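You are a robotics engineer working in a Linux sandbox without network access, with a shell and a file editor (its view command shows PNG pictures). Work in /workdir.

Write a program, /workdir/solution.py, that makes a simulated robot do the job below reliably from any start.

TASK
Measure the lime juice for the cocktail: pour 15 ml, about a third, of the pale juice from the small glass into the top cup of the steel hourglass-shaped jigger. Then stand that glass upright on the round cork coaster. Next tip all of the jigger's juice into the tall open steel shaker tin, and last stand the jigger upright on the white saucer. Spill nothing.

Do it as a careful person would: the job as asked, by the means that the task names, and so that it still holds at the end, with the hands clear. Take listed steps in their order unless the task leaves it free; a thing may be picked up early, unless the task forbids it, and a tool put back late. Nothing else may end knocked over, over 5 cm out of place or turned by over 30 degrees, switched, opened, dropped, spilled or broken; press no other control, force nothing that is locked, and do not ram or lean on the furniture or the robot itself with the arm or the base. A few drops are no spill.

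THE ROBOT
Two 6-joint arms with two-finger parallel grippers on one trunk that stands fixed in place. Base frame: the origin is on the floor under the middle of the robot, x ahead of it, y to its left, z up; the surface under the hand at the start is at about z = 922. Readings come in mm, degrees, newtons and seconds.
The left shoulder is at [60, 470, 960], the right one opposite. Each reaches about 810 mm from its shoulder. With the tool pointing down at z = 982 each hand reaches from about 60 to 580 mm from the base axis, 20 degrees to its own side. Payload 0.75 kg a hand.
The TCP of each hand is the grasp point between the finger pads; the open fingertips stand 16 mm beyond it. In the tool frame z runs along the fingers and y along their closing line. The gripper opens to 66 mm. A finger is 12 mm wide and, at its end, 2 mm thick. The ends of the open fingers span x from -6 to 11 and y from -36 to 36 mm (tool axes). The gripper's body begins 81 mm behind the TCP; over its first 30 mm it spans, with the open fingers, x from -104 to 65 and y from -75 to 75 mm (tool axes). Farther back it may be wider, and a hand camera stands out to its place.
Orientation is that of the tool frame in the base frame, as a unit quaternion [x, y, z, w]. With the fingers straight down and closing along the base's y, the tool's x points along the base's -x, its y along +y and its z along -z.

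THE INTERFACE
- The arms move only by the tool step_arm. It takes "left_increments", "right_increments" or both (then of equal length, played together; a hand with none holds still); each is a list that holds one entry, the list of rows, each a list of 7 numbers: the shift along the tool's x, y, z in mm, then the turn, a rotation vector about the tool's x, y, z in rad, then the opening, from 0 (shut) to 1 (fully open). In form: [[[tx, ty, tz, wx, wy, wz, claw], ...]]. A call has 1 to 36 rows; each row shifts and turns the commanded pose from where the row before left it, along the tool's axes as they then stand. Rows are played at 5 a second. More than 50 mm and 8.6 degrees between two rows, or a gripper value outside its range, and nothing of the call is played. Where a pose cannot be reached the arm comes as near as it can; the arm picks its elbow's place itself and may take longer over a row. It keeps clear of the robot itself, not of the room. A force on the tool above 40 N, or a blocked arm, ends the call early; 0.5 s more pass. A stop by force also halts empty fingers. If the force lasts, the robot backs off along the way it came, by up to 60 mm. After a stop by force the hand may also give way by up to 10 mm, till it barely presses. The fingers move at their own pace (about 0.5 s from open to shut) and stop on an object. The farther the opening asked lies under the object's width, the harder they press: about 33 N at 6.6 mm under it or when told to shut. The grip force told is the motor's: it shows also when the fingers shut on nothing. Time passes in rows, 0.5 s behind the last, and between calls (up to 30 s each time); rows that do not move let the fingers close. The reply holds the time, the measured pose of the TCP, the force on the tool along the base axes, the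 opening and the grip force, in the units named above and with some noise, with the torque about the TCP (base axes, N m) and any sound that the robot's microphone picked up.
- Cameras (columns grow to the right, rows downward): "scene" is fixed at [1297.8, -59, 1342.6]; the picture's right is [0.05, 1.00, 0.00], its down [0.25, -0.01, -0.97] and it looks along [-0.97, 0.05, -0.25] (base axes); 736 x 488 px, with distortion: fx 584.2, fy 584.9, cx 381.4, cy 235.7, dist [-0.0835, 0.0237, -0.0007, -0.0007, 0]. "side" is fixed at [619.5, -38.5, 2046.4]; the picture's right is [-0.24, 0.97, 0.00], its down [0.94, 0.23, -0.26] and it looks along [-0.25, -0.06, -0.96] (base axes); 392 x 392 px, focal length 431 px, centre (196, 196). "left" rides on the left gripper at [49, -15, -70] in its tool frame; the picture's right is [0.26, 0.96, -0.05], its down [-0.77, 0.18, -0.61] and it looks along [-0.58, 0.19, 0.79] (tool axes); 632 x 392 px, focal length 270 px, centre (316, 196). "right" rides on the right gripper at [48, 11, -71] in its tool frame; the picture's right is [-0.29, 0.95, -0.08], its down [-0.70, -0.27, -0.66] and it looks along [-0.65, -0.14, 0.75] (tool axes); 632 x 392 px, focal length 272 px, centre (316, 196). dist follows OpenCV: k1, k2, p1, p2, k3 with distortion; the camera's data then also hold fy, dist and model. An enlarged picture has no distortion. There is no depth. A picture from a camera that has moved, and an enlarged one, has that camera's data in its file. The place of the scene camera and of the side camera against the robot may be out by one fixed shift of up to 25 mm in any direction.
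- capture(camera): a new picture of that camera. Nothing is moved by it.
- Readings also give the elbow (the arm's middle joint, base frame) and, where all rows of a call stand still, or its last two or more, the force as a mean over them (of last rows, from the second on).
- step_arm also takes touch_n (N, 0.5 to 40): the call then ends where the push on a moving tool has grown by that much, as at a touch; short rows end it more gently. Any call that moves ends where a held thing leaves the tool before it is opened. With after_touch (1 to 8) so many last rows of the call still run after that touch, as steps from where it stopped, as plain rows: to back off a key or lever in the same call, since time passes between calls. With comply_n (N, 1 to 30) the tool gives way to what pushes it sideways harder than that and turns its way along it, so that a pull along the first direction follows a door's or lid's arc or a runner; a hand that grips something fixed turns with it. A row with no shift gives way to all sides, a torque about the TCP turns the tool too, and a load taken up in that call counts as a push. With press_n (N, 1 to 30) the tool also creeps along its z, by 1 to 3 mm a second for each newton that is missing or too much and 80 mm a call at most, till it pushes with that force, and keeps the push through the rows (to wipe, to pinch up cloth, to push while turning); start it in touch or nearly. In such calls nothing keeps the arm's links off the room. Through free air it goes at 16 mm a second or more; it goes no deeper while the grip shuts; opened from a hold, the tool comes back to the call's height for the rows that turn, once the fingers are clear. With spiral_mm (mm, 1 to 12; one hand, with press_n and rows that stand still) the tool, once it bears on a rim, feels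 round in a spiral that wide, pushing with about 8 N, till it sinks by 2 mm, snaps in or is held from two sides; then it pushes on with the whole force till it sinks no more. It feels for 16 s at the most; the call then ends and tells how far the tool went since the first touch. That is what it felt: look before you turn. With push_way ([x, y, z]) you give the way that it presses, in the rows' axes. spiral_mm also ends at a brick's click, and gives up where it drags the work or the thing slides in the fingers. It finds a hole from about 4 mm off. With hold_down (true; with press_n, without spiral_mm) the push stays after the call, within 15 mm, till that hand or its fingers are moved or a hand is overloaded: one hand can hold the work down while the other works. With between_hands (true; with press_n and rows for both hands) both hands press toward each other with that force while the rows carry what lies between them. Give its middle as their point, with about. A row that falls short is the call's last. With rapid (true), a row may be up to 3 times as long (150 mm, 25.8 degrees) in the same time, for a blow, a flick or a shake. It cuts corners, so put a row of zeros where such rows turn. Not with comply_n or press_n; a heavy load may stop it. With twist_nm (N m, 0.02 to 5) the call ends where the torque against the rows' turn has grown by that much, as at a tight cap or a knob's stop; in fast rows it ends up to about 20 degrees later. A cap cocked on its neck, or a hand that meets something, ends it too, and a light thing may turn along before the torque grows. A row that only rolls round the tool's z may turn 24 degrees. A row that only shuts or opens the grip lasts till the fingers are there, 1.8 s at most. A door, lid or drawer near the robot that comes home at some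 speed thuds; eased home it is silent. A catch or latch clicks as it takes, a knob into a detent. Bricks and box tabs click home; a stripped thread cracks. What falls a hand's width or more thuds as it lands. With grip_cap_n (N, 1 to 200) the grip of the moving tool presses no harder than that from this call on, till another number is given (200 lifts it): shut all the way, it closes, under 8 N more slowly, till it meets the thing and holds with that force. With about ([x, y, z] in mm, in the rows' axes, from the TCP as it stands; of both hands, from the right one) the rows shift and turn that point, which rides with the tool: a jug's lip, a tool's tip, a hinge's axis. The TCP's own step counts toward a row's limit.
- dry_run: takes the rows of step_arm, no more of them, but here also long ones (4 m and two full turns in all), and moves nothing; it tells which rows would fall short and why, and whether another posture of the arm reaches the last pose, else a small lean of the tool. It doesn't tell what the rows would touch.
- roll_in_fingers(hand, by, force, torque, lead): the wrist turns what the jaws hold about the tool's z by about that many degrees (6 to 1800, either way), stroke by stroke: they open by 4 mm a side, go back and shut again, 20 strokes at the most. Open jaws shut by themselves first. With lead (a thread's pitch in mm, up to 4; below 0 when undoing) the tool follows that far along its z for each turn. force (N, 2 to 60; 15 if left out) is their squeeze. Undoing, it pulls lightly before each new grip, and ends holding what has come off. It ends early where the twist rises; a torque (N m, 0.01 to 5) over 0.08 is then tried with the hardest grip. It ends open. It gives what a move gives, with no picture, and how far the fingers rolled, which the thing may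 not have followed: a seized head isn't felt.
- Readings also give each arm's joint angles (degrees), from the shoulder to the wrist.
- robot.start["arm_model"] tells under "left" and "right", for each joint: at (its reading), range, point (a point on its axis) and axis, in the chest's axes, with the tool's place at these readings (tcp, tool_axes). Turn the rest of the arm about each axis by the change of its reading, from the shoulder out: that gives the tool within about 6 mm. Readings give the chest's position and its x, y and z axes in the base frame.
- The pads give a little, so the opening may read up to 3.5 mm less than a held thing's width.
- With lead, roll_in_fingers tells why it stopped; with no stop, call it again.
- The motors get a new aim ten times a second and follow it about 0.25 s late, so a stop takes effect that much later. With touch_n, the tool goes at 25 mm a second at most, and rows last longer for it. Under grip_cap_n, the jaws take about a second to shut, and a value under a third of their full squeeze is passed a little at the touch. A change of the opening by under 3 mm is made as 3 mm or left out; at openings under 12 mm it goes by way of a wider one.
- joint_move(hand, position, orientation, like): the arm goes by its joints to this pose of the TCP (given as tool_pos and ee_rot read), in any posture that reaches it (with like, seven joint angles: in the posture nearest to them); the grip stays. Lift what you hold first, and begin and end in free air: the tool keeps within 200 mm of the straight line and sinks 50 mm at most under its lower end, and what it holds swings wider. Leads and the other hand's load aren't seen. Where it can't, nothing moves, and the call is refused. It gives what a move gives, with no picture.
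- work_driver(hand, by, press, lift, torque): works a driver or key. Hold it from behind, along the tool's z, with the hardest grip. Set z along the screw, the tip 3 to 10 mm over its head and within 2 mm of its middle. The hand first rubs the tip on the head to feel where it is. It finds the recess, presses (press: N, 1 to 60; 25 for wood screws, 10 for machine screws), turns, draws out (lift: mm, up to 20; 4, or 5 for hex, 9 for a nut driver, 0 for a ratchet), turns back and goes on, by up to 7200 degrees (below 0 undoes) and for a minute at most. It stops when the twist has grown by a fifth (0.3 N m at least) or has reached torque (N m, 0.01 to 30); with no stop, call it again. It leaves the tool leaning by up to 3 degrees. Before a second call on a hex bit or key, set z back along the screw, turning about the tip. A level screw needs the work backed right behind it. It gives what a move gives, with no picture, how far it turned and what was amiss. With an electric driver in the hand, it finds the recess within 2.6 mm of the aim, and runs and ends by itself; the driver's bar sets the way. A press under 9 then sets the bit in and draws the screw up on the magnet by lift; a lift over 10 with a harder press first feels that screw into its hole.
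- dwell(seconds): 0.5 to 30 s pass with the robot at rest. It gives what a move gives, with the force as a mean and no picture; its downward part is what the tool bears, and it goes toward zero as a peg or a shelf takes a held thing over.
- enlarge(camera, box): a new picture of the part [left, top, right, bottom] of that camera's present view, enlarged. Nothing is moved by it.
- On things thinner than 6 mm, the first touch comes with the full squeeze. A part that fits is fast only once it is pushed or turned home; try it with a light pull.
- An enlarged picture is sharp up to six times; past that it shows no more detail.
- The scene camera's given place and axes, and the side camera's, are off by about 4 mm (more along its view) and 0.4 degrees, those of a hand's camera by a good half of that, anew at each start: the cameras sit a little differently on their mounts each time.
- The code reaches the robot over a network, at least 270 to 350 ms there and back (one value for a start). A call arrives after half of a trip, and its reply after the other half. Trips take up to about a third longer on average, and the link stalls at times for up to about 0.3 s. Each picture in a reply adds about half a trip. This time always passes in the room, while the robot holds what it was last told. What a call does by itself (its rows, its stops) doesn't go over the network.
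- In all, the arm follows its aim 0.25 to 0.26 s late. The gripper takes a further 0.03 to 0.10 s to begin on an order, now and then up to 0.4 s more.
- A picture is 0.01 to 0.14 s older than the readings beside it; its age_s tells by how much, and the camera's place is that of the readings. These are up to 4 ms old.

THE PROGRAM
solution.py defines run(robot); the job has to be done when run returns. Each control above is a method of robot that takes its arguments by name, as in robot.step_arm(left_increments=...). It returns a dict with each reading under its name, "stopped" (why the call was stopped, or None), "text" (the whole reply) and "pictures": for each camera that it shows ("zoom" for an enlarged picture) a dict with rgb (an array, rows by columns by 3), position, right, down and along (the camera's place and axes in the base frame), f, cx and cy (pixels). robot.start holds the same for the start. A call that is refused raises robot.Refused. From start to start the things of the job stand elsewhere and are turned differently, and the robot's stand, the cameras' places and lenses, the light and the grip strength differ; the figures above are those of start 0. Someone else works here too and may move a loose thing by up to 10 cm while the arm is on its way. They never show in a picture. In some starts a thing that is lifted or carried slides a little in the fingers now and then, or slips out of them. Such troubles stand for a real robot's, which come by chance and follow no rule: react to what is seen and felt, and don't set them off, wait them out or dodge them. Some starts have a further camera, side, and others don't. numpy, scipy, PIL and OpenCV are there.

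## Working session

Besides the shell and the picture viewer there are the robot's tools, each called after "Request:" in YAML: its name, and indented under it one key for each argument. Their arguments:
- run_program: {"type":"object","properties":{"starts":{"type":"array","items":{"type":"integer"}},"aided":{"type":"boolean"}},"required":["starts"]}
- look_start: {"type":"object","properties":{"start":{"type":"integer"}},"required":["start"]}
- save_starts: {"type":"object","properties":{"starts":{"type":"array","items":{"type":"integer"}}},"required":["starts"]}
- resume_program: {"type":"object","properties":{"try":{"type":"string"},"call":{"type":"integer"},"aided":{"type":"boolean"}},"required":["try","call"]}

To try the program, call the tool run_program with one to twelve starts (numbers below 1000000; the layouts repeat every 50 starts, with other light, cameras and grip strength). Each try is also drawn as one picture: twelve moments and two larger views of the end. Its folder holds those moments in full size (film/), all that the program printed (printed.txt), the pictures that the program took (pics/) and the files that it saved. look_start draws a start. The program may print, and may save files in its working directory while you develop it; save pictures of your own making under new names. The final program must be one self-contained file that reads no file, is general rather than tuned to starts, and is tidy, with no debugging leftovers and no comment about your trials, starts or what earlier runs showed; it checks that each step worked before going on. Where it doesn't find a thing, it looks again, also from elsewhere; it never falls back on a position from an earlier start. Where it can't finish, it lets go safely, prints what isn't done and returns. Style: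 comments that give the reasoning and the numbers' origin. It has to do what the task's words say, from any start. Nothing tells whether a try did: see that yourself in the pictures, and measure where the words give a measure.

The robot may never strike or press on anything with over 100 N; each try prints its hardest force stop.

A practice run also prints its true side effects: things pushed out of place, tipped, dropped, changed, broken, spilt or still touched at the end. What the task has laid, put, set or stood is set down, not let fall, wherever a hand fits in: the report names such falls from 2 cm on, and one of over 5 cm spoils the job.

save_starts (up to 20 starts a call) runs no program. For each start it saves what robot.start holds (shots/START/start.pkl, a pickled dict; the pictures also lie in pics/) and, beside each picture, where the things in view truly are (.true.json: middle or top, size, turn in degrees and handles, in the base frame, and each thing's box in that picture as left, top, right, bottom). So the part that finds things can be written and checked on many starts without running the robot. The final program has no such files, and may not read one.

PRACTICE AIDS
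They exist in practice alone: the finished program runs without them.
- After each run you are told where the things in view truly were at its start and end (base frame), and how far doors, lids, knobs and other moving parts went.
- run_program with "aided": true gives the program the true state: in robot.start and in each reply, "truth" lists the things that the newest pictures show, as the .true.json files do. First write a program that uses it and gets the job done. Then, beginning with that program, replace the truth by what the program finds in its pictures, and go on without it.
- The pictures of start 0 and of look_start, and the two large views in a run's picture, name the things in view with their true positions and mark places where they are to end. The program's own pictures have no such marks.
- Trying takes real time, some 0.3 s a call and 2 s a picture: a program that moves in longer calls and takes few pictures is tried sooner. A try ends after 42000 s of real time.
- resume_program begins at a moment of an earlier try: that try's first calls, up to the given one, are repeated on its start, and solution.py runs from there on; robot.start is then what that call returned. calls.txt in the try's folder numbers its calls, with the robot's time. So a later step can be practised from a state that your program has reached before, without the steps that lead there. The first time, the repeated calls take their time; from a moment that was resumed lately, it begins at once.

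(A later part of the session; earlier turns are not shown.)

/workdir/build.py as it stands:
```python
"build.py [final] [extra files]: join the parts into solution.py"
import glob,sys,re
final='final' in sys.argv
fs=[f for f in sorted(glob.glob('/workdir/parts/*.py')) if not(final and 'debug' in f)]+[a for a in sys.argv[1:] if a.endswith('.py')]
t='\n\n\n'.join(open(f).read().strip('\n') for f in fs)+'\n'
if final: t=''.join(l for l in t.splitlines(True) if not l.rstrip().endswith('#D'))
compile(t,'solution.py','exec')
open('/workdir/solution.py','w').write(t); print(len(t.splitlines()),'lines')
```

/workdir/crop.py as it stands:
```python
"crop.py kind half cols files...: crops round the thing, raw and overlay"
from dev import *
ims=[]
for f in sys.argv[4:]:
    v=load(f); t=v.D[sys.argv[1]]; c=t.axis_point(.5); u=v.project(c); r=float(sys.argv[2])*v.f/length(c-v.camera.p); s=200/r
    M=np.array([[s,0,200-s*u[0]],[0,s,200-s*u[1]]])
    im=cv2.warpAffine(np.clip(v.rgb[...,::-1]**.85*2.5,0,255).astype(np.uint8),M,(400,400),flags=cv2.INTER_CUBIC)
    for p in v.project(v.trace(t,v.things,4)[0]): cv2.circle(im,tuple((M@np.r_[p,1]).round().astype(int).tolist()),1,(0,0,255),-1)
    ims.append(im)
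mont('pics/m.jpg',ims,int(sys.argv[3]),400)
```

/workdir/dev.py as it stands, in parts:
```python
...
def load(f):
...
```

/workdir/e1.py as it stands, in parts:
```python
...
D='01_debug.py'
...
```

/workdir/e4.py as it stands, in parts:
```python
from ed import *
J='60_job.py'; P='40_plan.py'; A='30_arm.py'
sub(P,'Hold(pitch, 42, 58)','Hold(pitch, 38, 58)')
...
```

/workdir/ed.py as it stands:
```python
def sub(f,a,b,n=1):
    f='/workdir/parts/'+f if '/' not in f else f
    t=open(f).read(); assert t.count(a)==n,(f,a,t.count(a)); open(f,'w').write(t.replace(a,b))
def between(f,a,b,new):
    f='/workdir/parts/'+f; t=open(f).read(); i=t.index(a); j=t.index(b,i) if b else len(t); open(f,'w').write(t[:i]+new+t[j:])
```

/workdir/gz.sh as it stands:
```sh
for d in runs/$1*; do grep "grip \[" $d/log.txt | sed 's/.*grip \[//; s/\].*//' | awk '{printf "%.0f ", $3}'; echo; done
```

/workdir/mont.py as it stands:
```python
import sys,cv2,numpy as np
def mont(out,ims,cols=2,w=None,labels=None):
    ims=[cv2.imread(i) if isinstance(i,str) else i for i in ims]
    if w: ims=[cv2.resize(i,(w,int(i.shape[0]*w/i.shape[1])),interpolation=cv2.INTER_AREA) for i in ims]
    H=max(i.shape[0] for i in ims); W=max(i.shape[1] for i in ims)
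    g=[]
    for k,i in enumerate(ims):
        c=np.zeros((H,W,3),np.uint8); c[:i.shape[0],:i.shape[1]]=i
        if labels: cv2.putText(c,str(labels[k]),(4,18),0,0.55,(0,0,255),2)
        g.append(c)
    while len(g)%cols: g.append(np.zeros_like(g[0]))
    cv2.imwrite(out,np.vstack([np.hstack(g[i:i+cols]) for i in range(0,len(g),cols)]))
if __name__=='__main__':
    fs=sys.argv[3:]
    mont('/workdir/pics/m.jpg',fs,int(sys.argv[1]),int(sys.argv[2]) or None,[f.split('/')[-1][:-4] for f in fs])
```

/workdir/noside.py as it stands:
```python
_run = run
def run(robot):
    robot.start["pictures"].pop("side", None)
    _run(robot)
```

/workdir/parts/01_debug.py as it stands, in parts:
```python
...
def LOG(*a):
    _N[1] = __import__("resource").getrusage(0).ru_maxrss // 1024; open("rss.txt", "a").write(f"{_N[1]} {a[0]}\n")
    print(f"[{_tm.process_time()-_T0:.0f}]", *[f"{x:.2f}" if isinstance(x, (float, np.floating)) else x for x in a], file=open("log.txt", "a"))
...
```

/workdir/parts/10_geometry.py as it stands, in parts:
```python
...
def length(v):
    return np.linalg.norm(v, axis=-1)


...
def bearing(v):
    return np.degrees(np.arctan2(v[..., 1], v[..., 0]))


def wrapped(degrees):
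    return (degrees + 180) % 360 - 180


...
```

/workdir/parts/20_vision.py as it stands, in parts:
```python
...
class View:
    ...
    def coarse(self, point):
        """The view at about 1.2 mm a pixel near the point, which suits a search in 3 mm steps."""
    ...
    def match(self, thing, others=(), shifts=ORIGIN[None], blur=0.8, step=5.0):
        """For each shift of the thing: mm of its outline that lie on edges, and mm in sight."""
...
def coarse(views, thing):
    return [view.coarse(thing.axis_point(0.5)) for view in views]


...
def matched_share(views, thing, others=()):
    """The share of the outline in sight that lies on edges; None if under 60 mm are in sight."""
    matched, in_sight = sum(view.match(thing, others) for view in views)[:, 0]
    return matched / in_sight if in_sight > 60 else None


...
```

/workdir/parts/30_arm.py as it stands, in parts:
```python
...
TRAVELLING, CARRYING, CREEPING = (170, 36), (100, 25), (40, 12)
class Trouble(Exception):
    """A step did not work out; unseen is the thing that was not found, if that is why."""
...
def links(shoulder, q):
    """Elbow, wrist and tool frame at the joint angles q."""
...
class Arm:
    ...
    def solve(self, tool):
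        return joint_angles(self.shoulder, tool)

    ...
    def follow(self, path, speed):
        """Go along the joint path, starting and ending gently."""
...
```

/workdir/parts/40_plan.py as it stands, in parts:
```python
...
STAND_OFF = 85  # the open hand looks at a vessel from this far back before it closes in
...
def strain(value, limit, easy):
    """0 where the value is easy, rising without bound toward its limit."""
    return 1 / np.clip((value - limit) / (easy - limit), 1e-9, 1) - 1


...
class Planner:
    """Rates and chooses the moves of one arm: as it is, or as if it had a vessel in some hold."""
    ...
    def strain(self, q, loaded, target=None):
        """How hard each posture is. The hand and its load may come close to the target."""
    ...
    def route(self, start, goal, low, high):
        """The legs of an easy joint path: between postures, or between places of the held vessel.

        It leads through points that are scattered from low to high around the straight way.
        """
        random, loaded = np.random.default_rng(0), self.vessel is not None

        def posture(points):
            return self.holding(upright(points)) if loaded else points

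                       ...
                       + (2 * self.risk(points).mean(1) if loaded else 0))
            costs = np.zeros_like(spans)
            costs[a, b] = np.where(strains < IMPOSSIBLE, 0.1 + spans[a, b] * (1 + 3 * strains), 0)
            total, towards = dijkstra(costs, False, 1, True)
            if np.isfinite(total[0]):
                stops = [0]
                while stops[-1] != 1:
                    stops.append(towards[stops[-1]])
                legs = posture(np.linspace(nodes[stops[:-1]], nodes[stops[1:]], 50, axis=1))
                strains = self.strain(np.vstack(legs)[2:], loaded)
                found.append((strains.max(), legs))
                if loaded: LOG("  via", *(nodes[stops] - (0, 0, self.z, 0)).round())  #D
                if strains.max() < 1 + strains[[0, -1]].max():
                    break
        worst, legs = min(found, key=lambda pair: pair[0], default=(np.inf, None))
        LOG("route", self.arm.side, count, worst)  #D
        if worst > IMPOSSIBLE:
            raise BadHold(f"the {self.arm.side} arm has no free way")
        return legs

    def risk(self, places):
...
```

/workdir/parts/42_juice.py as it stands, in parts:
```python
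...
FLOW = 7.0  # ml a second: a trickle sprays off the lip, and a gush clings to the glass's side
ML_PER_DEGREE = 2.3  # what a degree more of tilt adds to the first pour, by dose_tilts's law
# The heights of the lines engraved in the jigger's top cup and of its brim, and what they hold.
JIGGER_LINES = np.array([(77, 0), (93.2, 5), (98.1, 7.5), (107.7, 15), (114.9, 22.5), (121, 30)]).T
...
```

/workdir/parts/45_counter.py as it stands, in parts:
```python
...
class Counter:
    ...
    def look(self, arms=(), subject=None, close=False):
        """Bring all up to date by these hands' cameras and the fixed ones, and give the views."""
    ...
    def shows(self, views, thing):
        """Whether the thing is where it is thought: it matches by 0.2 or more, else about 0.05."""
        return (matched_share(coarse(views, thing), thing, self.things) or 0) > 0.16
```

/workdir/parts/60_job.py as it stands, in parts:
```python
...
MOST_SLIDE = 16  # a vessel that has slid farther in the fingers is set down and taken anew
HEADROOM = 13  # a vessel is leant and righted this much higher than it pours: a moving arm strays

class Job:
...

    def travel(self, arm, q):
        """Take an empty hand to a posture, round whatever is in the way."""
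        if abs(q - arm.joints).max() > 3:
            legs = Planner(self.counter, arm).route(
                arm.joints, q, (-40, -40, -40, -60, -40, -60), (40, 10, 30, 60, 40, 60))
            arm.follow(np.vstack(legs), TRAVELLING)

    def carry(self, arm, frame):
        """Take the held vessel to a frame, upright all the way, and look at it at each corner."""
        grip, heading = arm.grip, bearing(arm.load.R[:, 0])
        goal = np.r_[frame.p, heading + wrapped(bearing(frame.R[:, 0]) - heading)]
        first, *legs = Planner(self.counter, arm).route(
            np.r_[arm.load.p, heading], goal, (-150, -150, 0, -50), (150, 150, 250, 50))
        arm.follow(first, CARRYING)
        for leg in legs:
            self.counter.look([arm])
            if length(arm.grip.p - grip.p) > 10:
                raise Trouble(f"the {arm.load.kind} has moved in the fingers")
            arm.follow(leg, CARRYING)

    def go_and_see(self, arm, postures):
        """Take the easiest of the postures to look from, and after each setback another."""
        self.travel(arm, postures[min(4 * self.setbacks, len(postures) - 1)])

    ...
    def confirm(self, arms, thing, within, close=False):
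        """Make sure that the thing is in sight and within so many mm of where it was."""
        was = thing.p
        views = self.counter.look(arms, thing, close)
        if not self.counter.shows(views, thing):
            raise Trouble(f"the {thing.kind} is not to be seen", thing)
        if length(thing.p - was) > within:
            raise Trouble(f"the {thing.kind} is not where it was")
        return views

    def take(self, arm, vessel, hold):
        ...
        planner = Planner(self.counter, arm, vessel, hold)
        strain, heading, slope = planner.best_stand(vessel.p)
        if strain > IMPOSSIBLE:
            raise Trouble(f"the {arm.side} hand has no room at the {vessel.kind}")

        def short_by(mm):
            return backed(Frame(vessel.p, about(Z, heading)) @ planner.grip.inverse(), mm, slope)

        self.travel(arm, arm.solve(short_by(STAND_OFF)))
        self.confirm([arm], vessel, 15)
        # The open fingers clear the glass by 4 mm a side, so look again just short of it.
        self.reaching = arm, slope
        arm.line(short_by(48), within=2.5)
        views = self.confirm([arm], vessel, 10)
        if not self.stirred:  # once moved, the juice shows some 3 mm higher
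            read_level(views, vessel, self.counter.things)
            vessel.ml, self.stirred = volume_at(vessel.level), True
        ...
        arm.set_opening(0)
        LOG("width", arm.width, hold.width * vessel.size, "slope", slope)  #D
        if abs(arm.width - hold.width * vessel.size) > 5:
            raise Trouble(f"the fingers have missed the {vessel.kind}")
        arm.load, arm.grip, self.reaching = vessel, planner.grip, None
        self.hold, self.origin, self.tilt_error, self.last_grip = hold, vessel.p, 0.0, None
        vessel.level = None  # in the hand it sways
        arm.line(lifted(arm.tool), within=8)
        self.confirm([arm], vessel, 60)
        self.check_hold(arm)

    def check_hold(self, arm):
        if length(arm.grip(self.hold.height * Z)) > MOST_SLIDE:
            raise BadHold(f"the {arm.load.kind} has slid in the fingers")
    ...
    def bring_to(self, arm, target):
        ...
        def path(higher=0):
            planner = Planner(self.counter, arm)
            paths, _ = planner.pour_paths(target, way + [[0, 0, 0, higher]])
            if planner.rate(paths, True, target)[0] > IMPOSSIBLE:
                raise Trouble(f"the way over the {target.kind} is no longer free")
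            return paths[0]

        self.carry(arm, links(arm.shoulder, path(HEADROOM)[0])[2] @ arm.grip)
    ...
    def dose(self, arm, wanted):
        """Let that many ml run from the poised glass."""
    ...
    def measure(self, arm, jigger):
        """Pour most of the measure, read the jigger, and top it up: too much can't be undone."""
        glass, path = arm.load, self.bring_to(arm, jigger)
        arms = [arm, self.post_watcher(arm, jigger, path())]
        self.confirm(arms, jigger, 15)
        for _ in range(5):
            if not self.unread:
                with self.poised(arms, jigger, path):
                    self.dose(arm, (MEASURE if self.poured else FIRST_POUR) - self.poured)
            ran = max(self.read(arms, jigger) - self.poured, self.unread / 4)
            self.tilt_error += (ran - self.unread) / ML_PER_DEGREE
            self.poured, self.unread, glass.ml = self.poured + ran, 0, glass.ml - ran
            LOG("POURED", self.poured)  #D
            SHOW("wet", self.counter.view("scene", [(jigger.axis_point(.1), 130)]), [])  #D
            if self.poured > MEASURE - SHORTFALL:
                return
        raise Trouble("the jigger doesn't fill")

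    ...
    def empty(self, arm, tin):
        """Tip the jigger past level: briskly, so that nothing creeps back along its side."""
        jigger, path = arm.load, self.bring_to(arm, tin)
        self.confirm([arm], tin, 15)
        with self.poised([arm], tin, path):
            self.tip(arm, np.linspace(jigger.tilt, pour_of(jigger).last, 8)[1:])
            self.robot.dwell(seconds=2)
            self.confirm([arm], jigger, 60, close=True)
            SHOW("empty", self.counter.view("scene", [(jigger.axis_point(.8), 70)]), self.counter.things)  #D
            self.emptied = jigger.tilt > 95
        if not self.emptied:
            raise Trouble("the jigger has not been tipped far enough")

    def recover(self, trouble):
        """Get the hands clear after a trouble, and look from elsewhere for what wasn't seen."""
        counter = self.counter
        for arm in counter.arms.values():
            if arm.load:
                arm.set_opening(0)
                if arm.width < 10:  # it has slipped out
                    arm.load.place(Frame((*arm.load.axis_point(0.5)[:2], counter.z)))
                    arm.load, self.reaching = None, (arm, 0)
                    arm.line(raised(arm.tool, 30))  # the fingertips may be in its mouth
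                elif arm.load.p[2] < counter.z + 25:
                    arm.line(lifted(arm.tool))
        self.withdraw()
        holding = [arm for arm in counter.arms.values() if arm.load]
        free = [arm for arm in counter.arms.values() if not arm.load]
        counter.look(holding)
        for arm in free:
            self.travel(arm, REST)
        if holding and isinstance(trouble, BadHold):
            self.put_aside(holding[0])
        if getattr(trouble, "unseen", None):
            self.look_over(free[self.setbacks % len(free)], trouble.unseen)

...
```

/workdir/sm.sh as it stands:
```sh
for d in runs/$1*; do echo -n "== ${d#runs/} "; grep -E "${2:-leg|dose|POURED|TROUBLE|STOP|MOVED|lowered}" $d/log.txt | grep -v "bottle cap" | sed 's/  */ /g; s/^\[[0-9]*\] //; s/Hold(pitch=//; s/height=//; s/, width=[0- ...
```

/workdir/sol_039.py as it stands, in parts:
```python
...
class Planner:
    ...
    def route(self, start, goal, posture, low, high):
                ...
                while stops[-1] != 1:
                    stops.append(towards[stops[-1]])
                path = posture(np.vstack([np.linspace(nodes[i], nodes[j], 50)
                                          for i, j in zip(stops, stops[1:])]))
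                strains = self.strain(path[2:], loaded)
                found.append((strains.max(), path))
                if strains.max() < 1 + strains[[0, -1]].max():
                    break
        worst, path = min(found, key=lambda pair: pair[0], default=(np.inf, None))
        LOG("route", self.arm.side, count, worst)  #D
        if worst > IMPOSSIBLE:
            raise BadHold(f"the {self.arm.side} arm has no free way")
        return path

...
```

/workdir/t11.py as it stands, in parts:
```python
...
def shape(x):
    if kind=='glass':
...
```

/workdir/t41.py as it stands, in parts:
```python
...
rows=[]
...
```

```bash
cd /workdir && python3 t41.py 34 | tr -d "'()[],"
```

```text
Traceback (most recent call last):
  File "/workdir/t41.py", line 11, in <module>
    print(d[5:],h[-1],way[0].split()[1],'lv',L[:4],'1st %.1f'%P[0],*(['| want %.1f err %.2f ran %.1f over %+.1f'%(D[k][0],D[k][3],P[k]-P[k-1],P[k]-P[k-1]-D[k][0]) for k in range(1,len(P))]))
                                                                                                                  ~^^^
IndexError: index 1 is out of bounds for axis 0 with size 0
```

```bash
cd /workdir && grep -h "dose\|POURED" runs/034*/log.txt | tr '\n' '|'; echo; python3 t41.py 35 | tr -d "'()[],"
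```

```text
[72] dose 11.00 of 52.34 from 51.58 [56.1 64.2 66.6]|[75] POURED 9.97|[79] dose 5.03 of 42.37 from 55.76 [60.6 68.8 68.8]|[82] POURED 14.14|[70] dose 11.00 of 52.34 from 51.52 [56.1 64.2 66.6]|[72] POURED 10.11|[77] dose 4.89 of 42.23 from 55.80 [61.4 67.6 69.1]|[80] POURED 15.36|[75] dose 11.00 of 52.34 from 51.82 [56.1 64.2 66.6]|[77] POURED 7.33|[82] dose 7.67 of 45.01 from 54.26 [61.1 69.5 70.2]|[84] POURED 19.42|[71] dose 11.00 of 52.34 from 51.79 [56.1 64.2 66.6]|[73] POURED 9.14|[78] dose 5.86 of 43.20 from 55.28 [61.  69.4 69.4]|[81] POURED 16.35|
035_start59 left 60 -40. lv 31.00 31.40 24.60 1st 10.7 | want 4.3 err -0.15 ran 4.2 over -0.2
035_start61 left 35 40. lv 31.60 31.80 25.00 1st 8.8 | want 6.2 err -0.95 ran 7.9 over +1.7
035_start63 left 35 -50. lv 31.00 31.60 26.20 1st 10.8 | want 4.2 err -0.08 ran 3.6 over -0.6
035_start65 left 35 40. lv 30.60 31.60 24.80 1st 10.6 | want 4.4 err -0.18 ran 5.2 over +0.8
036_start52 left 35 50. lv 30.80 31.60 25.80 1st 11.0 | want 4.0 err 0.02 ran 3.6 over -0.4
036_start60 left 30 40. lv 31.00 31.60 25.80 1st 11.5 | want 3.5 err 1.95 ran 1.7 over -1.8 | want 1.8 err 1.16 ran 0.6 over -1.2 | want 1.2 err 0.64 ran 0.3 over -0.9
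036_start63 left 35 -50. lv 31.00 31.60 24.80 1st 11.9 | want 3.1 err 0.39 ran 1.2 over -1.9 | want 1.9 err -0.43 ran 2.7 over +0.8
036_start64 right 50 40. lv 32.00 32.00 25.40 1st 13.0 | want 2.0 err 0.87 ran 1.7 over -0.3
037_start58 left 35 -50. lv 31.40 31.60 25.40 1st 10.8 | want 4.2 err -0.07 ran 2.3 over -1.8 | want 1.8 err -0.86 ran 1.4 over -0.4
037_start62 left 30 40. lv 30.50 32.00 25.40 1st 10.9 | want 4.1 err -0.04 ran 4.0 over -0.1
037_start66 left 35 40. lv 31.40 31.60 25.80 1st 9.6 | want 5.4 err -0.62 ran 5.4 over +0.0
037_start67 right 35 40. lv 31.00 31.60 25.60 1st 11.0 | want 4.0 err 0.01 ran 3.0 over -0.9
037_start69 left 35 40. lv 31.20 31.40 25.60 1st 9.7 | want 5.3 err 1.38 ran 3.7 over -1.6 | want 1.6 err 3.67 ran 0.5 over -1.2 | want 1.2 err 3.17 ran 1.1 over -0.1
037_start70 left 26 40. lv 31.00 31.40 25.20 1st 7.4 | want 7.6 err -1.57 ran 8.4 over +0.8
039_start50 left 30 60. lv 30.60 31.80 25.20 1st 12.3 | want 2.7 err 1.64 ran 1.4 over -1.3 | want 1.4 err 1.05 ran 0.3 over -1.0 | want 1.0 err 0.61 ran 1.8 over +0.8
039_start53 left 35 -50. lv 31.40 31.40 25.80 1st 10.0 | want 5.0 err -0.45 ran 5.0 over -0.1
039_start68 right 30 40. lv 30.60 31.00 25.40 1st 9.3 | want 5.7 err -0.74 ran 5.7 over +0.0
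039_start74 right 30 60. lv 30.80 31.40 31.00 26.40 1st 9.9 | want 5.1 err -0.46 ran 5.0 over -0.1
039_start87 right 60 -40. lv 30.80 30.60 24.80 1st 11.8 | want 3.2 err 0.36 ran 2.9 over -0.2
042_start51 right 35 -40. lv 30.60 30.80 32.40 30.60 1st 11.2 | want 3.8 err 0.08 ran 3.3 over -0.6
042_start71 right 35 40. lv 31.00 31.40 32.00 25.40 1st 9.5 | want 5.5 err 0.30 ran 6.9 over +1.4
042_start72 left 30 -40. lv 31.20 31.60 33.00 25.60 1st 10.6 | want 4.4 err -0.19 ran 5.6 over +1.2
042_start73 right 35 40. lv 31.00 31.60 26.20 1st 10.0 | want 5.0 err -0.44 ran 5.0 over -0.0
042_start75 right 35 40. lv 31.00 31.40 24.80 1st 8.7 | want 6.3 err -0.99 ran 9.0 over +2.7
042_start76 right 35 40. lv 30.60 31.60 25.40 1st 11.5 | want 3.5 err 0.21 ran 3.4 over -0.1
-0.41103752 -0.54064741 1.1060376847106073 0.8894909041734443 -0.5027999999999999 1.215879994078363
```

```bash
cd /workdir && python3 - <<'E'
from ed import *
sub('42_juice.py','''ML_PER_DEGREE = 2.3  # what a degree more of tilt adds to the first pour, by dose_tilts's law
''','')
sub('60_job.py','''            self.tilt_error += (ran - self.unread) / ML_PER_DEGREE
''','''            # A degree adds 0.7 times its root to a dose. Half of a miss is chance and won't recur.
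            self.tilt_error += (ran - self.unread) / 2 / (0.7 * np.sqrt(self.unread))
''')
E
python3 build.py noside.py
```

```text
1871 lines
```

Request:
run_program:
  starts: [77,78,79,80,81,82]

```text
start 77: the program ran to its end; ended at 403 s after 190 calls; force stops 0; side effects: none; picture: runs/043_start77/film.png
truly, at the start (base frame, mm): lime juice glass middle [363.0, -306.0, 953.0], turned -87.0 degrees; jigger middle [428.0, -201.0, 978.0], turned 146.0 degrees; coaster top [420.0, -65.0, 923.0], turned -68.0 degrees; shaker tin middle [535.0, -351.0, 1000.0], turned -1.0 degrees; salt saucer top [749.0, -231.0, 924.0], turned -111.0 degrees; orange liqueur bottle middle [365.0, -497.0, 1026.0], turned 44.0 degrees; bottle pourer middle [535.0, -539.0, 1290.0], turned 114.0 degrees; mezcal bottle middle [535.0, -539.0, 1092.0], turned 114.0 degrees; lime middle [506.0, 492.0, 941.0], turned 114.0 degrees; lime middle [505.0, 573.0, 940.0], turned -176.0 degrees; garnish board middle [449.0, 282.0, 941.0], turned 86.0 degrees; egg middle [497.0, 262.0, 953.0], turned -54.0 degrees; lime wheel middle [576.0, 379.0, 935.0], turned 109.0 degrees; salt cup middle [623.0, 484.0, 943.0], turned 125.0 degrees; lime wheel middle [634.0, 373.0, 935.0], turned 84.0 degrees; bottle stopper middle [631.0, 579.0, 934.0], turned 84.0 degrees
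truly, at the end (base frame, mm): lime juice glass middle [421.0, -64.0, 959.0], turned -79.0 degrees; jigger middle [753.0, -231.0, 985.0], turned 151.0 degrees; coaster top [421.0, -64.0, 923.0], turned -68.0 degrees; shaker tin middle [535.0, -351.0, 1000.0], turned -1.0 degrees; salt saucer top [749.0, -231.0, 924.0], turned -111.0 degrees; bottle pourer middle [535.0, -539.0, 1290.0], turned 114.0 degrees; orange liqueur bottle middle [365.0, -497.0, 1026.0], turned 44.0 degrees; mezcal bottle middle [535.0, -539.0, 1092.0], turned 114.0 degrees; lime middle [506.0, 492.0, 941.0], turned 114.0 degrees; garnish board middle [449.0, 282.0, 941.0], turned 86.0 degrees; lime middle [505.0, 573.0, 940.0], turned -176.0 degrees; egg middle [497.0, 262.0, 953.0], turned -54.0 degrees
Done, with 15.9 ml.

start 78: the program ran to its end; ended at 413 s after 185 calls; force stops 0; side effects: none; picture: runs/043_start78/film.png
truly, at the start (base frame, mm): lime juice glass middle [354.0, -14.0, 959.0], turned 10.0 degrees; jigger middle [437.0, 101.0, 984.0], turned 156.0 degrees; coaster top [379.0, 231.0, 929.0], turned -51.0 degrees; shaker tin middle [513.0, -77.0, 1006.0], turned -49.0 degrees; salt saucer top [638.0, 89.0, 930.0], turned 1.0 degrees; martini glass middle [458.0, 404.0, 1006.0], turned 70.0 degrees; egg middle [403.0, 558.0, 959.0], turned -45.0 degrees; garnish board middle [353.0, 573.0, 946.0], turned 92.0 degrees; ice cube middle [398.0, -640.0, 1012.0], turned 150.0 degrees; ice cube middle [438.0, -618.0, 1012.0], turned 103.0 degrees; terracotta dish middle [472.0, 520.0, 959.0], turned 90.0 degrees; ice cube middle [398.0, -685.0, 1012.0], turned -160.0 degrees; ice cube middle [437.0, -663.0, 1012.0], turned 118.0 degrees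; bottle cap middle [365.0, 327.0, 935.0], turned 41.0 degrees; ice cube middle [477.0, -641.0, 1012.0], turned 26.0 degrees; ice cube middle [473.0, -639.0, 988.0], turned 50.0 degrees
truly, at the end (base frame, mm): lime juice glass middle [385.0, 228.0, 965.0], turned 55.0 degrees; jigger middle [634.0, 86.0, 991.0], turned 162.0 degrees; coaster top [380.0, 231.0, 929.0], turned -51.0 degrees; shaker tin middle [513.0, -77.0, 1006.0], turned -49.0 degrees; salt saucer top [638.0, 89.0, 930.0], turned 1.0 degrees; bottle pourer middle [478.0, -246.0, 1296.0], turned -170.0 degrees; martini glass middle [458.0, 404.0, 1006.0], turned 70.0 degrees; ice cube middle [398.0, -640.0, 1012.0], turned 150.0 degrees; garnish board middle [353.0, 573.0, 946.0], turned 92.0 degrees; egg middle [403.0, 558.0, 959.0], turned -45.0 degrees; ice cube middle [438.0, -618.0, 1012.0], turned 103.0 degrees; ice cube middle [435.0, -620.0, 988.0], turned 70.0 degrees; ice cube middle [398.0, -685.0, 1012.0], turned -160.0 degrees; ice cube middle [437.0, -663.0, 1012.0], turned 118.0 degrees; bottle cap middle [365.0, 327.0, 935.0], turned 41.0 degrees; terracotta dish middle [472.0, 520.0, 959.0], turned 90.0 degrees
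Done, with 14.6 ml.

start 79: the program ran to its end; ended at 388 s after 181 calls; force stops 0; side effects: none; picture: runs/043_start79/film.png
truly, at the start (base frame, mm): lime juice glass middle [404.0, -46.0, 953.0], turned -23.0 degrees; jigger middle [423.0, 98.0, 978.0], turned -68.0 degrees; coaster top [418.0, 218.0, 922.0], turned -86.0 degrees; shaker tin middle [507.0, -55.0, 1000.0], turned 72.0 degrees; salt saucer top [552.0, 88.0, 923.0], turned 79.0 degrees; egg middle [369.0, 537.0, 953.0], turned -40.0 degrees; martini glass middle [437.0, 378.0, 1000.0], turned 66.0 degrees; garnish board middle [319.0, 550.0, 940.0], turned 95.0 degrees; terracotta dish middle [441.0, 504.0, 952.0], turned 93.0 degrees; ice cube middle [470.0, -590.0, 1006.0], turned 114.0 degrees; ice cube middle [443.0, -626.0, 1006.0], turned 163.0 degrees; ice cube middle [445.0, -630.0, 982.0], turned 180.0 degrees; bottle cap middle [335.0, 315.0, 929.0], turned 97.0 degrees; ice cube middle [488.0, -632.0, 1006.0], turned 81.0 degrees; ice cube middle [515.0, -596.0, 1006.0], turned 66.0 degrees; ice cube middle [511.0, -596.0, 982.0], turned 33.0 degrees
truly, at the end (base frame, mm): lime juice glass middle [423.0, 220.0, 958.0], turned -10.0 degrees; jigger middle [556.0, 89.0, 984.0], turned -72.0 degrees; coaster top [418.0, 218.0, 922.0], turned -86.0 degrees; shaker tin middle [507.0, -55.0, 1000.0], turned 72.0 degrees; salt saucer top [552.0, 88.0, 923.0], turned 79.0 degrees; martini glass middle [437.0, 378.0, 1000.0], turned 66.0 degrees; egg middle [369.0, 537.0, 953.0], turned -40.0 degrees; garnish board middle [319.0, 550.0, 940.0], turned 95.0 degrees; ice cube middle [443.0, -626.0, 1006.0], turned 163.0 degrees; ice cube middle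 [470.0, -590.0, 1006.0], turned 114.0 degrees; terracotta dish middle [441.0, 504.0, 952.0], turned 93.0 degrees; bottle cap middle [335.0, 315.0, 929.0], turned 97.0 degrees; ice cube middle [445.0, -630.0, 982.0], turned 180.0 degrees; ice cube middle [488.0, -632.0, 1006.0], turned 81.0 degrees; bottle pourer middle [551.0, -230.0, 1290.0], turned -179.0 degrees; ice cube middle [515.0, -596.0, 1006.0], turned 66.0 degrees
Done, with 15.1 ml.

start 80: the program ran to its end; ended at 503 s after 245 calls; force stops 0; side effects: none; picture: runs/043_start80/film.png
truly, at the start (base frame, mm): lime juice glass middle [358.0, -205.0, 962.0], turned -170.0 degrees; jigger middle [380.0, -97.0, 987.0], turned -1.0 degrees; coaster top [351.0, 27.0, 932.0], turned -109.0 degrees; shaker tin middle [475.0, -234.0, 1009.0], turned -64.0 degrees; salt saucer top [640.0, -160.0, 932.0], turned 24.0 degrees; orange liqueur bottle middle [391.0, -431.0, 1035.0], turned 74.0 degrees; lime middle [362.0, 567.0, 949.0], turned 123.0 degrees; garnish board middle [378.0, 330.0, 950.0], turned 110.0 degrees; lime wheel middle [455.0, 470.0, 944.0], turned 133.0 degrees; egg middle [430.0, 331.0, 962.0], turned -28.0 degrees; lime middle [348.0, 646.0, 949.0], turned -167.0 degrees; salt cup middle [472.0, 579.0, 951.0], turned 134.0 degrees; lime wheel middle [510.0, 487.0, 944.0], turned 108.0 degrees; mezcal bottle middle [581.0, -416.0, 1101.0], turned -127.0 degrees; bottle pourer middle [581.0, -416.0, 1299.0], turned -127.0 degrees; terracotta dish middle [507.0, 316.0, 962.0], turned 108.0 degrees
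truly, at the end (base frame, mm): lime juice glass middle [354.0, 28.0, 968.0], turned -171.0 degrees; jigger middle [642.0, -161.0, 993.0], turned -30.0 degrees; coaster top [352.0, 28.0, 932.0], turned -109.0 degrees; shaker tin middle [475.0, -234.0, 1009.0], turned -64.0 degrees; salt saucer top [640.0, -160.0, 932.0], turned 24.0 degrees; orange liqueur bottle middle [391.0, -431.0, 1035.0], turned 74.0 degrees; bottle pourer middle [581.0, -416.0, 1299.0], turned -127.0 degrees; lime middle [362.0, 567.0, 949.0], turned 123.0 degrees; garnish board middle [378.0, 330.0, 950.0], turned 110.0 degrees; egg middle [430.0, 331.0, 962.0], turned -28.0 degrees; lime middle [348.0, 646.0, 949.0], turned -167.0 degrees; lime wheel middle [455.0, 470.0, 944.0], turned 133.0 degrees; mezcal bottle middle [581.0, -416.0, 1101.0], turned -127.0 degrees; salt cup middle [472.0, 579.0, 951.0], turned 134.0 degrees; lime wheel middle [510.0, 487.0, 944.0], turned 108.0 degrees; terracotta dish middle [507.0, 316.0, 962.0], turned 108.0 degrees
Trying again: the glass has slid in the fingers.
Trying again: the glass is not to be seen.
Done, with 14.2 ml.

start 81: the program ran to its end; ended at 633 s after 303 calls; force stops 0; side effects: none; picture: runs/043_start81/film.png
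truly, at the start (base frame, mm): lime juice glass middle [405.0, -24.0, 957.0], turned 7.0 degrees; jigger middle [460.0, 38.0, 982.0], turned 67.0 degrees; coaster top [474.0, 166.0, 927.0], turned 74.0 degrees; shaker tin middle [556.0, -149.0, 1004.0], turned -69.0 degrees; salt saucer top [661.0, 41.0, 927.0], turned 175.0 degrees; ice cube middle [372.0, -641.0, 1010.0], turned 105.0 degrees; ice cube middle [370.0, -644.0, 986.0], turned 127.0 degrees; ice cube middle [340.0, -673.0, 1010.0], turned 155.0 degrees; ice cube middle [416.0, -653.0, 1010.0], turned 58.0 degrees; ice cube middle [342.0, -677.0, 986.0], turned 172.0 degrees; ice cube middle [384.0, -685.0, 1010.0], turned 73.0 degrees; garnish board middle [465.0, 549.0, 944.0], turned 95.0 degrees; ice cube middle [384.0, -685.0, 986.0], turned 40.0 degrees; ice cube middle [352.0, -717.0, 1010.0], turned -155.0 degrees; bottle cap middle [437.0, 343.0, 933.0], turned 53.0 degrees; ice cube middle [428.0, -697.0, 1010.0], turned -19.0 degrees
truly, at the end (base frame, mm): lime juice glass middle [477.0, 164.0, 963.0], turned -18.0 degrees; jigger middle [665.0, 40.0, 988.0], turned 51.0 degrees; coaster top [474.0, 166.0, 927.0], turned 74.0 degrees; shaker tin middle [556.0, -149.0, 1004.0], turned -69.0 degrees; salt saucer top [661.0, 41.0, 927.0], turned 175.0 degrees; ice cube middle [372.0, -641.0, 1010.0], turned 105.0 degrees; bottle pourer middle [502.0, -278.0, 1294.0], turned 165.0 degrees; ice cube middle [340.0, -673.0, 1010.0], turned 155.0 degrees; ice cube middle [370.0, -644.0, 986.0], turned 127.0 degrees; ice cube middle [416.0, -653.0, 1010.0], turned 58.0 degrees; ice cube middle [342.0, -677.0, 986.0], turned 172.0 degrees; ice cube middle [384.0, -685.0, 1010.0], turned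 73.0 degrees; ice cube middle [352.0, -717.0, 1010.0], turned -155.0 degrees; ice cube middle [412.0, -653.0, 986.0], turned 25.0 degrees; ice cube middle [384.0, -685.0, 986.0], turned 40.0 degrees; ice cube middle [428.0, -697.0, 1010.0], turned -19.0 degrees
Trying again: the glass has slid in the fingers.
Trying again: the jigger has moved in the fingers.
Done, with 14.8 ml.

start 82: the program ran to its end; ended at 375 s after 166 calls; force stops 0; side effects: none; picture: runs/043_start82/film.png
truly, at the start (base frame, mm): lime juice glass middle [356.0, 53.0, 953.0], turned -107.0 degrees; jigger middle [493.0, 166.0, 978.0], turned 128.0 degrees; coaster top [336.0, 348.0, 923.0], turned -158.0 degrees; shaker tin middle [480.0, -18.0, 1000.0], turned -87.0 degrees; salt saucer top [627.0, 145.0, 923.0], turned -164.0 degrees; ice cube middle [442.0, -485.0, 1006.0], turned 136.0 degrees; ice cube middle [430.0, -529.0, 1006.0], turned -175.0 degrees; martini glass middle [448.0, 486.0, 1000.0], turned 71.0 degrees; ice cube middle [441.0, -489.0, 982.0], turned 157.0 degrees; ice cube middle [433.0, -531.0, 982.0], turned -158.0 degrees; ice cube middle [474.0, -517.0, 1006.0], turned 103.0 degrees; bottle cap middle [357.0, 475.0, 929.0], turned 72.0 degrees; ice cube middle [486.0, -474.0, 1006.0], turned 88.0 degrees; ice cube middle [462.0, -561.0, 1006.0], turned -125.0 degrees; ice cube middle [474.0, -517.0, 982.0], turned 70.0 degrees; ice cube middle [482.0, -475.0, 982.0], turned 55.0 degrees
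truly, at the end (base frame, mm): lime juice glass middle [341.0, 347.0, 959.0], turned -20.0 degrees; jigger middle [630.0, 148.0, 984.0], turned 137.0 degrees; coaster top [337.0, 348.0, 923.0], turned -159.0 degrees; shaker tin middle [480.0, -18.0, 1000.0], turned -87.0 degrees; salt saucer top [627.0, 145.0, 923.0], turned -164.0 degrees; ice cube middle [430.0, -529.0, 1006.0], turned -175.0 degrees; ice cube middle [442.0, -485.0, 1006.0], turned 136.0 degrees; martini glass middle [448.0, 486.0, 1000.0], turned 71.0 degrees; ice cube middle [433.0, -531.0, 982.0], turned -158.0 degrees; ice cube middle [441.0, -489.0, 982.0], turned 157.0 degrees; ice cube middle [474.0, -517.0, 1006.0], turned 103.0 degrees; ice cube middle [462.0, -561.0, 1006.0], turned -125.0 degrees; ice cube middle [486.0, -474.0, 1006.0], turned 88.0 degrees; bottle cap middle [357.0, 475.0, 929.0], turned 72.0 degrees; ice cube middle [474.0, -517.0, 982.0], turned 70.0 degrees; ice cube middle [466.0, -559.0, 982.0], turned -117.0 degrees
Done, with 14.5 ml.
```

```bash
cd /workdir; bash sm.sh 043 "leg|dose|POURED|TROUBLE|STOP|MOVED|lowered|SLID" | sed 's/lowered/lw/g; s/ SLID//g; s/TROUBLE/T/g'; bash gz.sh 043; grep -B8 -A3 "not to be seen" runs/043_start80/log.txt | grep -v errors | cut -c1-160
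```

```text
== 043_start77 leg glass 1.85 (0, 1) right 35, 36|load 3 [-4.5 -0.4 3.1] 0.00|dose 11.00 e 0.00|POURED 10.95|dose 4.05 e -0.01|POURED 15.88|load 2 [ 4.4 0.8 -2.1] 0.00|lw [0.1 1.6 0.7] 1.09|leg jigger 1.95 (0, 1) right 16, 74|load 2 [-3.5 0.3 0. ] 0.00|load 2 [ 2.2 0.2 -0.7] 0.00|load 2 [ 2.1 0.4 -2.1] 0.00|load 2 [-2. -0.4 2.1] 0.00|lw [ 4.6 -0.1 5.5] 1.18|
== 043_start78 leg glass 1.87 (0, 1) left 35, 36|load 2 [0.4 0.1 2.1] 0.00|load 3 [-1.7 -0.2 0.2] 0.00|dose 11.00 e 0.00|POURED 8.98|dose 6.02 e -0.44|load 3 [ 3.8 0.7 -2.2] 0.00|POURED 14.60|lw [ 6.7 -3.6 1.3] 1.97|leg jigger 1.39 (0, 1) left 16, 74|load 2 [ 2.5 0. -1.8] -2.50|load 2 [-0.1 -0.7 -0.4] 2.55|load 2 [ 2.6 -0.6 -0.1] 0.00|load 2 [-2.2 0.7 2. ] 0.00|load 2 [-1.2 0.5 0.7] 0.00|lw [ 0.6 -1.8 1.6] 0.78|
== 043_start79 leg glass 1.82 (0, 1) left 35, 36|load 2 [ 2.4 -0.3 1.7] 0.00|dose 11.00 e 0.00|load 3 [ 1.4 0.6 -0.6] 0.00|POURED 10.49|dose 4.51 e -0.11|POURED 13.56|dose 1.44 e 0.71|POURED 15.05|lw [ 2.9 1.4 -1.1] 1.63|leg jigger 0.65 (0, 1) left 22, 74|load 2 [-1.7 -0.6 -1. ] 0.00|lw [ 5.1 2.1 -1.2] 1.03|
== 043_start80 leg glass 1.85 (0, 1) right 35, 36|load 2 [18.9 -0.5 18.3] 0.00|load 2 [-1. -1.1 1.3] 0.00|T the glass has slid in the fingers|lw [3.4 3.3 1. ] 1.52|leg glass 1.85 (0, 1) right 35, 36|load 2 [-0.3 -0.3 1.5] 0.00|T the glass is not to be seen|dose 11.00 e 0.00|POURED 8.64|dose 6.36 e -0.51|POURED 12.99|dose 2.01 e -1.08|POURED 14.24|lw [5.9 1.1 0.2] 1.73|leg jigger 3.47 (0, 1) right 10, 74|load 2 [ 1.8 0.4 -3.9] 0.00|load 2 [ 2.8 -0.3 -1. ] 0.00|load 2 [-8. 1.3 0.5] 0.00|load 2 [-2.2 0.4 0. ] 0.00|load 2 [ 5.4 -1.4 1. ] 0.00|load 2 [ 5.2 0.1 -2.2] 0.00|load 2 [-5.7 0.1 2.2] 0.00|lw [ 2.8 -0.8 1.6] 1.40|
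== 043_start81 leg glass 2.43 (0, 1) left 35, 36|dose 11.00 e 0.00|load 3 [2.3 0.6 3.6] 0.00|load 3 [ 0.3 -0.1 1.5] -2.69|POURED 11.26|dose 3.74 e 1.92|load 3 [2.9 0.2 4.4] 0.00|POURED 12.33|dose 2.67 e 0.93|load 3 [ 5.6 -0.3 2.5] -3.07|POURED 13.56|T the glass has slid in the fingers|load 2 [ 2.5 -0.1 1.4] 0.00|load 2 [ 2.8 -0. 1.5] 0.00|load 2 [-2. -0.8 2. ] 0.00|lw [1.3 0. 0.2] 0.63|leg glass 1.82 (0, 1) left 35, 36|load 2 [0.8 0.5 2.2] 0.00|dose 1.44 e 0.00|load 3 [2.8 0.2 0.4] -2.51|POURED 14.81|load 2 [ 1.9 -0.1 0.8] -2.61|lw [ 3.1 -0.1 1.4] 1.32|leg jigger 9.62 (0, 5) right 16, 74|load 2 [-4.6 -0.8 -0.8] 0.00|load 2 [13.8 -0.1 1.7] 0.00|T the jigger has moved in the fingers|load 2 [-6. 0.3 -0.2] 0.00|load 2 [ 1.5 -0.3 -2.6] 0.00|load 2 [ 0. 0.7 -1.5] 0.00|load 2 [ 1.8 -0.4 -1.6] 0.00|load 2 [ 2.1 0.4 -1.6] 0.00|lw [1.5 1.8 1.8] 1.05|leg jigger 1.30 (0, 1) left 16, 74|load 2 [2.2 1. 1.2] 0.00|load 2 [ 0.9 -1.4 0.8] 0.00|lw [ 4.5 -1.9 -1.8] 1.90|
== 043_start82 leg glass 1.88 (0, 1) left 35, 36|load 2 [ 1.4 -0. 3. ] 0.00|dose 11.00 e 0.00|POURED 7.13|dose 7.87 e -0.83|POURED 14.46|lw [ 6. -1.1 -0.5] 1.67|leg jigger 0.55 (0, 1) left 28, 74|load 2 [ 2.1 1. -1.3] 0.00|load 2 [-0.2 -1. -2.7] 0.00|load 2 [ 0.4 -0.3 0.5] 5.38|load 2 [-2.3 0.3 -0. ] 0.00|load 2 [-0.2 -0.7 1.6] 0.00|load 2 [ 3.4 -0.2 -4. ] 0.00|load 2 [ 1.8 -0.2 -0.2] 0.00|lw [ 4.3 2.2 -2.1] 1.44|
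37 37 35 35 36 35 35 35 35 37 37 71 71 73 74 74 74 73 73 74 74 73 73 73 73 73 
38 38 38 38 38 37 36 36 36 36 38 38 38 74 76 76 75 75 78 77 75 
39 39 39 39 40 40 40 40 40 40 40 40 40 40 42 73 73 73 73 73 70 70 70 
62 62 62 37 37 37 37 37 37 37 37 36 37 36 36 36 36 36 37 75 78 77 68 73 73 78 78 73 73 73 74 
36 37 36 37 37 37 42 42 42 47 47 47 53 53 56 56 56 59 38 38 38 38 38 38 40 42 43 69 83 77 77 77 76 76 79 76 77 77 
39 39 39 39 39 39 39 39 39 39 39 75 74 74 75 75 72 72 76 
[67]   load 2 [-0.3 -0.3  1.5] 0.00 SLID
[67]   track bottle cap 0.05 found 9.90 [-102.   45.    0.] 
[67]   load 2 [ 0. -0. -0.] 0.00 
[68]   track bottle cap 0.05 found 9.90 [-102.   45.    0.] 
[68] look right glass tool [-0.1 -1.3  0.2] [-0.  0.  0.] shares [0.2 0.3]
[68]   grip [-1.4  0.3 36.6] [  0. -35.] tilt 0.44 [0.2 0.3]
[68]    v025_look
[68] TROUBLE the glass is not to be seen
[68]   load 2 [-0.  -0.1  0.5] 0.00 
[69]   track bottle cap 0.04 found 10.98 [-102.   45.    0.] 
```

```bash
cd /workdir && python3 - <<'E'
from dev import *
vs=[load(f'runs/043_start80/v0{k}_look.pkl') for k in (25,26)]; T=vs[0].things; g=vs[0].D['glass']
for g.level in (None,30.5): print([v.match(g,T)[:,0] for v in coarse(vs,g)], matched_share(coarse(vs,g),g,T))
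E
python3 crop.py glass 80 2 runs/043_start80/v02[56]_look.pkl
```

```text
[array([ 40.2, 244.2]), array([ 52. , 336.2])] 0.15877710989876764
[array([ 99.1, 351.7]), array([ 77.1, 425.7])] 0.2266610676418563
```

View /workdir/pics/m.jpg

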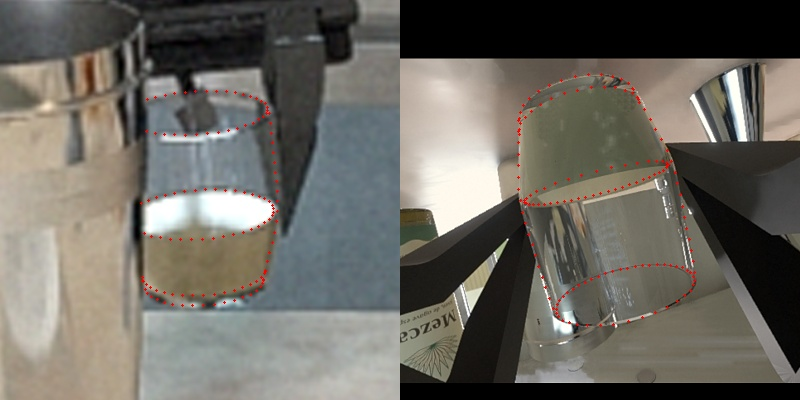

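```bash
cd /workdir && python3 - <<'E'
from ed import *
between('60_job.py','    def travel(self, arm, q):','    def go_and_see','''    def travel(self, arm, q, vessel=None):
        """Take an empty hand to a posture, round whatever is in the way; warily if to a vessel."""
        if abs(q - arm.joints).max() > 3:
            path = Planner(self.counter, arm).route(
                arm.joints, q, (-40, -40, -40, -60, -40, -60), (40, 10, 30, 60, 40, 60))
            self.advance(arm, path, TRAVELLING, vessel)

    def carry(self, arm, frame):
        """Take the held vessel to a frame, upright all the way."""
        heading = bearing(arm.load.R[:, 0])
        goal = np.r_[frame.p, heading + wrapped(bearing(frame.R[:, 0]) - heading)]
        path = Planner(self.counter, arm).route(
            np.r_[arm.load.p, heading], goal, (-150, -150, 0, -50), (150, 150, 250, 50))
        self.advance(arm, path, CARRYING, arm.load)

    def advance(self, arm, path, speed, vessel):
        """Follow the path. For a vessel, halt 150 mm before its end to see if all is as it was."""
        tcps = links(arm.shoulder, path)[2].p
        near = np.argmax(length(tcps - tcps[-1]) < 150) if vessel else 0
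        if near:
            places, grip = {thing: thing.p for thing in self.counter.standing}, arm.grip
            arm.follow(path[:near], speed)
            self.counter.look([arm], vessel)
            for thing, place in places.items():
                if length(thing.p - place) > 20:
                    raise Trouble(f"the {thing.kind} has been moved")
            if arm.load and length(arm.grip.p - grip.p) > 15:
                raise Trouble(f"the {vessel.kind} has moved in the fingers")
        arm.follow(path[near:], speed)

''')
sub('60_job.py','self.travel(arm, arm.solve(short_by(STAND_OFF)))','self.travel(arm, arm.solve(short_by(STAND_OFF)), vessel)')
sub('60_job.py','''        if not self.counter.shows(views, thing):''','''        if thing in self.counter.standing and not self.counter.shows(views, thing):''')
sub('60_job.py','''        self.confirm([arm], vessel, 60)
        self.check_hold(arm)

    def check_hold(self, arm):
        if length(''','''        self.counter.look([arm])
        self.check_hold(arm)

    def check_hold(self, arm):
        if arm.width < EMPTY or length(''')
sub('60_job.py','''arm.width < 10:  # it has slipped out''','''arm.width < EMPTY:  # it has slipped out''')
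sub('60_job.py','''HEADROOM = 13''','''EMPTY = 10  # fingers that shut to less than this hold nothing
HEADROOM = 13''')
sub('60_job.py','self.confirm([arm], jigger, 60, close=True)','self.counter.look([arm], jigger, close=True)')
sub('40_plan.py','''"""The legs of an easy joint path: between postures, or between places of the held vessel.''','''"""An easy joint path between two postures, or between two places of the held vessel.''')
sub('40_plan.py','''                legs = posture(np.linspace(nodes[stops[:-1]], nodes[stops[1:]], 50, axis=1))
                strains = self.strain(np.vstack(legs)[2:], loaded)
                found.append((strains.max(), legs))
''','''                legs = np.linspace(nodes[stops[:-1]], nodes[stops[1:]], 50, axis=1)
                path = posture(np.vstack(legs))
                strains = self.strain(path[2:], loaded)
                found.append((strains.max(), path))
''')
sub('40_plan.py','worst, legs = min','worst, path = min')
sub('40_plan.py','        return legs\n','        return path\n')
E
cat > fake_move.py <<'E'
_run0 = run
def run(robot):
    "test: as each goal is set out for, its believed place is displaced, as if it had just been moved"
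    rng = np.random.default_rng(int(robot.start["pictures"]["scene"]["rgb"].sum())); done = set()
    def wrap(name):
        f = getattr(Job, name)
        def g(self, arm, thing=None, *a, **k):
            if thing is not None and (name, thing.kind) not in done:
                done.add((name, thing.kind))
                for _ in range(200):
                    an = rng.uniform(0, 6.3); d = rng.uniform(30, 100) * np.array([np.cos(an), np.sin(an), 0]); p = thing.p + d
                    if 290 < p[0] < 660 and all(length(p - o.p) > o.shape.radius + thing.shape.radius + 25 for o in self.counter.things if o is not thing):
                        thing.p = p; LOG("FAKE", name, thing.kind, d); break
            return f(self, arm, thing, *a, **k)
        setattr(Job, name, g)
    for name in ("take", "bring_to", "put"): wrap(name)
    _run0(robot)
E
cat > halfside.py <<'E'
_run1 = run
def run(robot):
    if int(robot.start["pictures"]["scene"]["rgb"].sum()) % 2: robot.start["pictures"].pop("side", None); print("no side")
    _run1(robot)
E
python3 build.py fake_move.py halfside.py
```

```text
1902 lines
```

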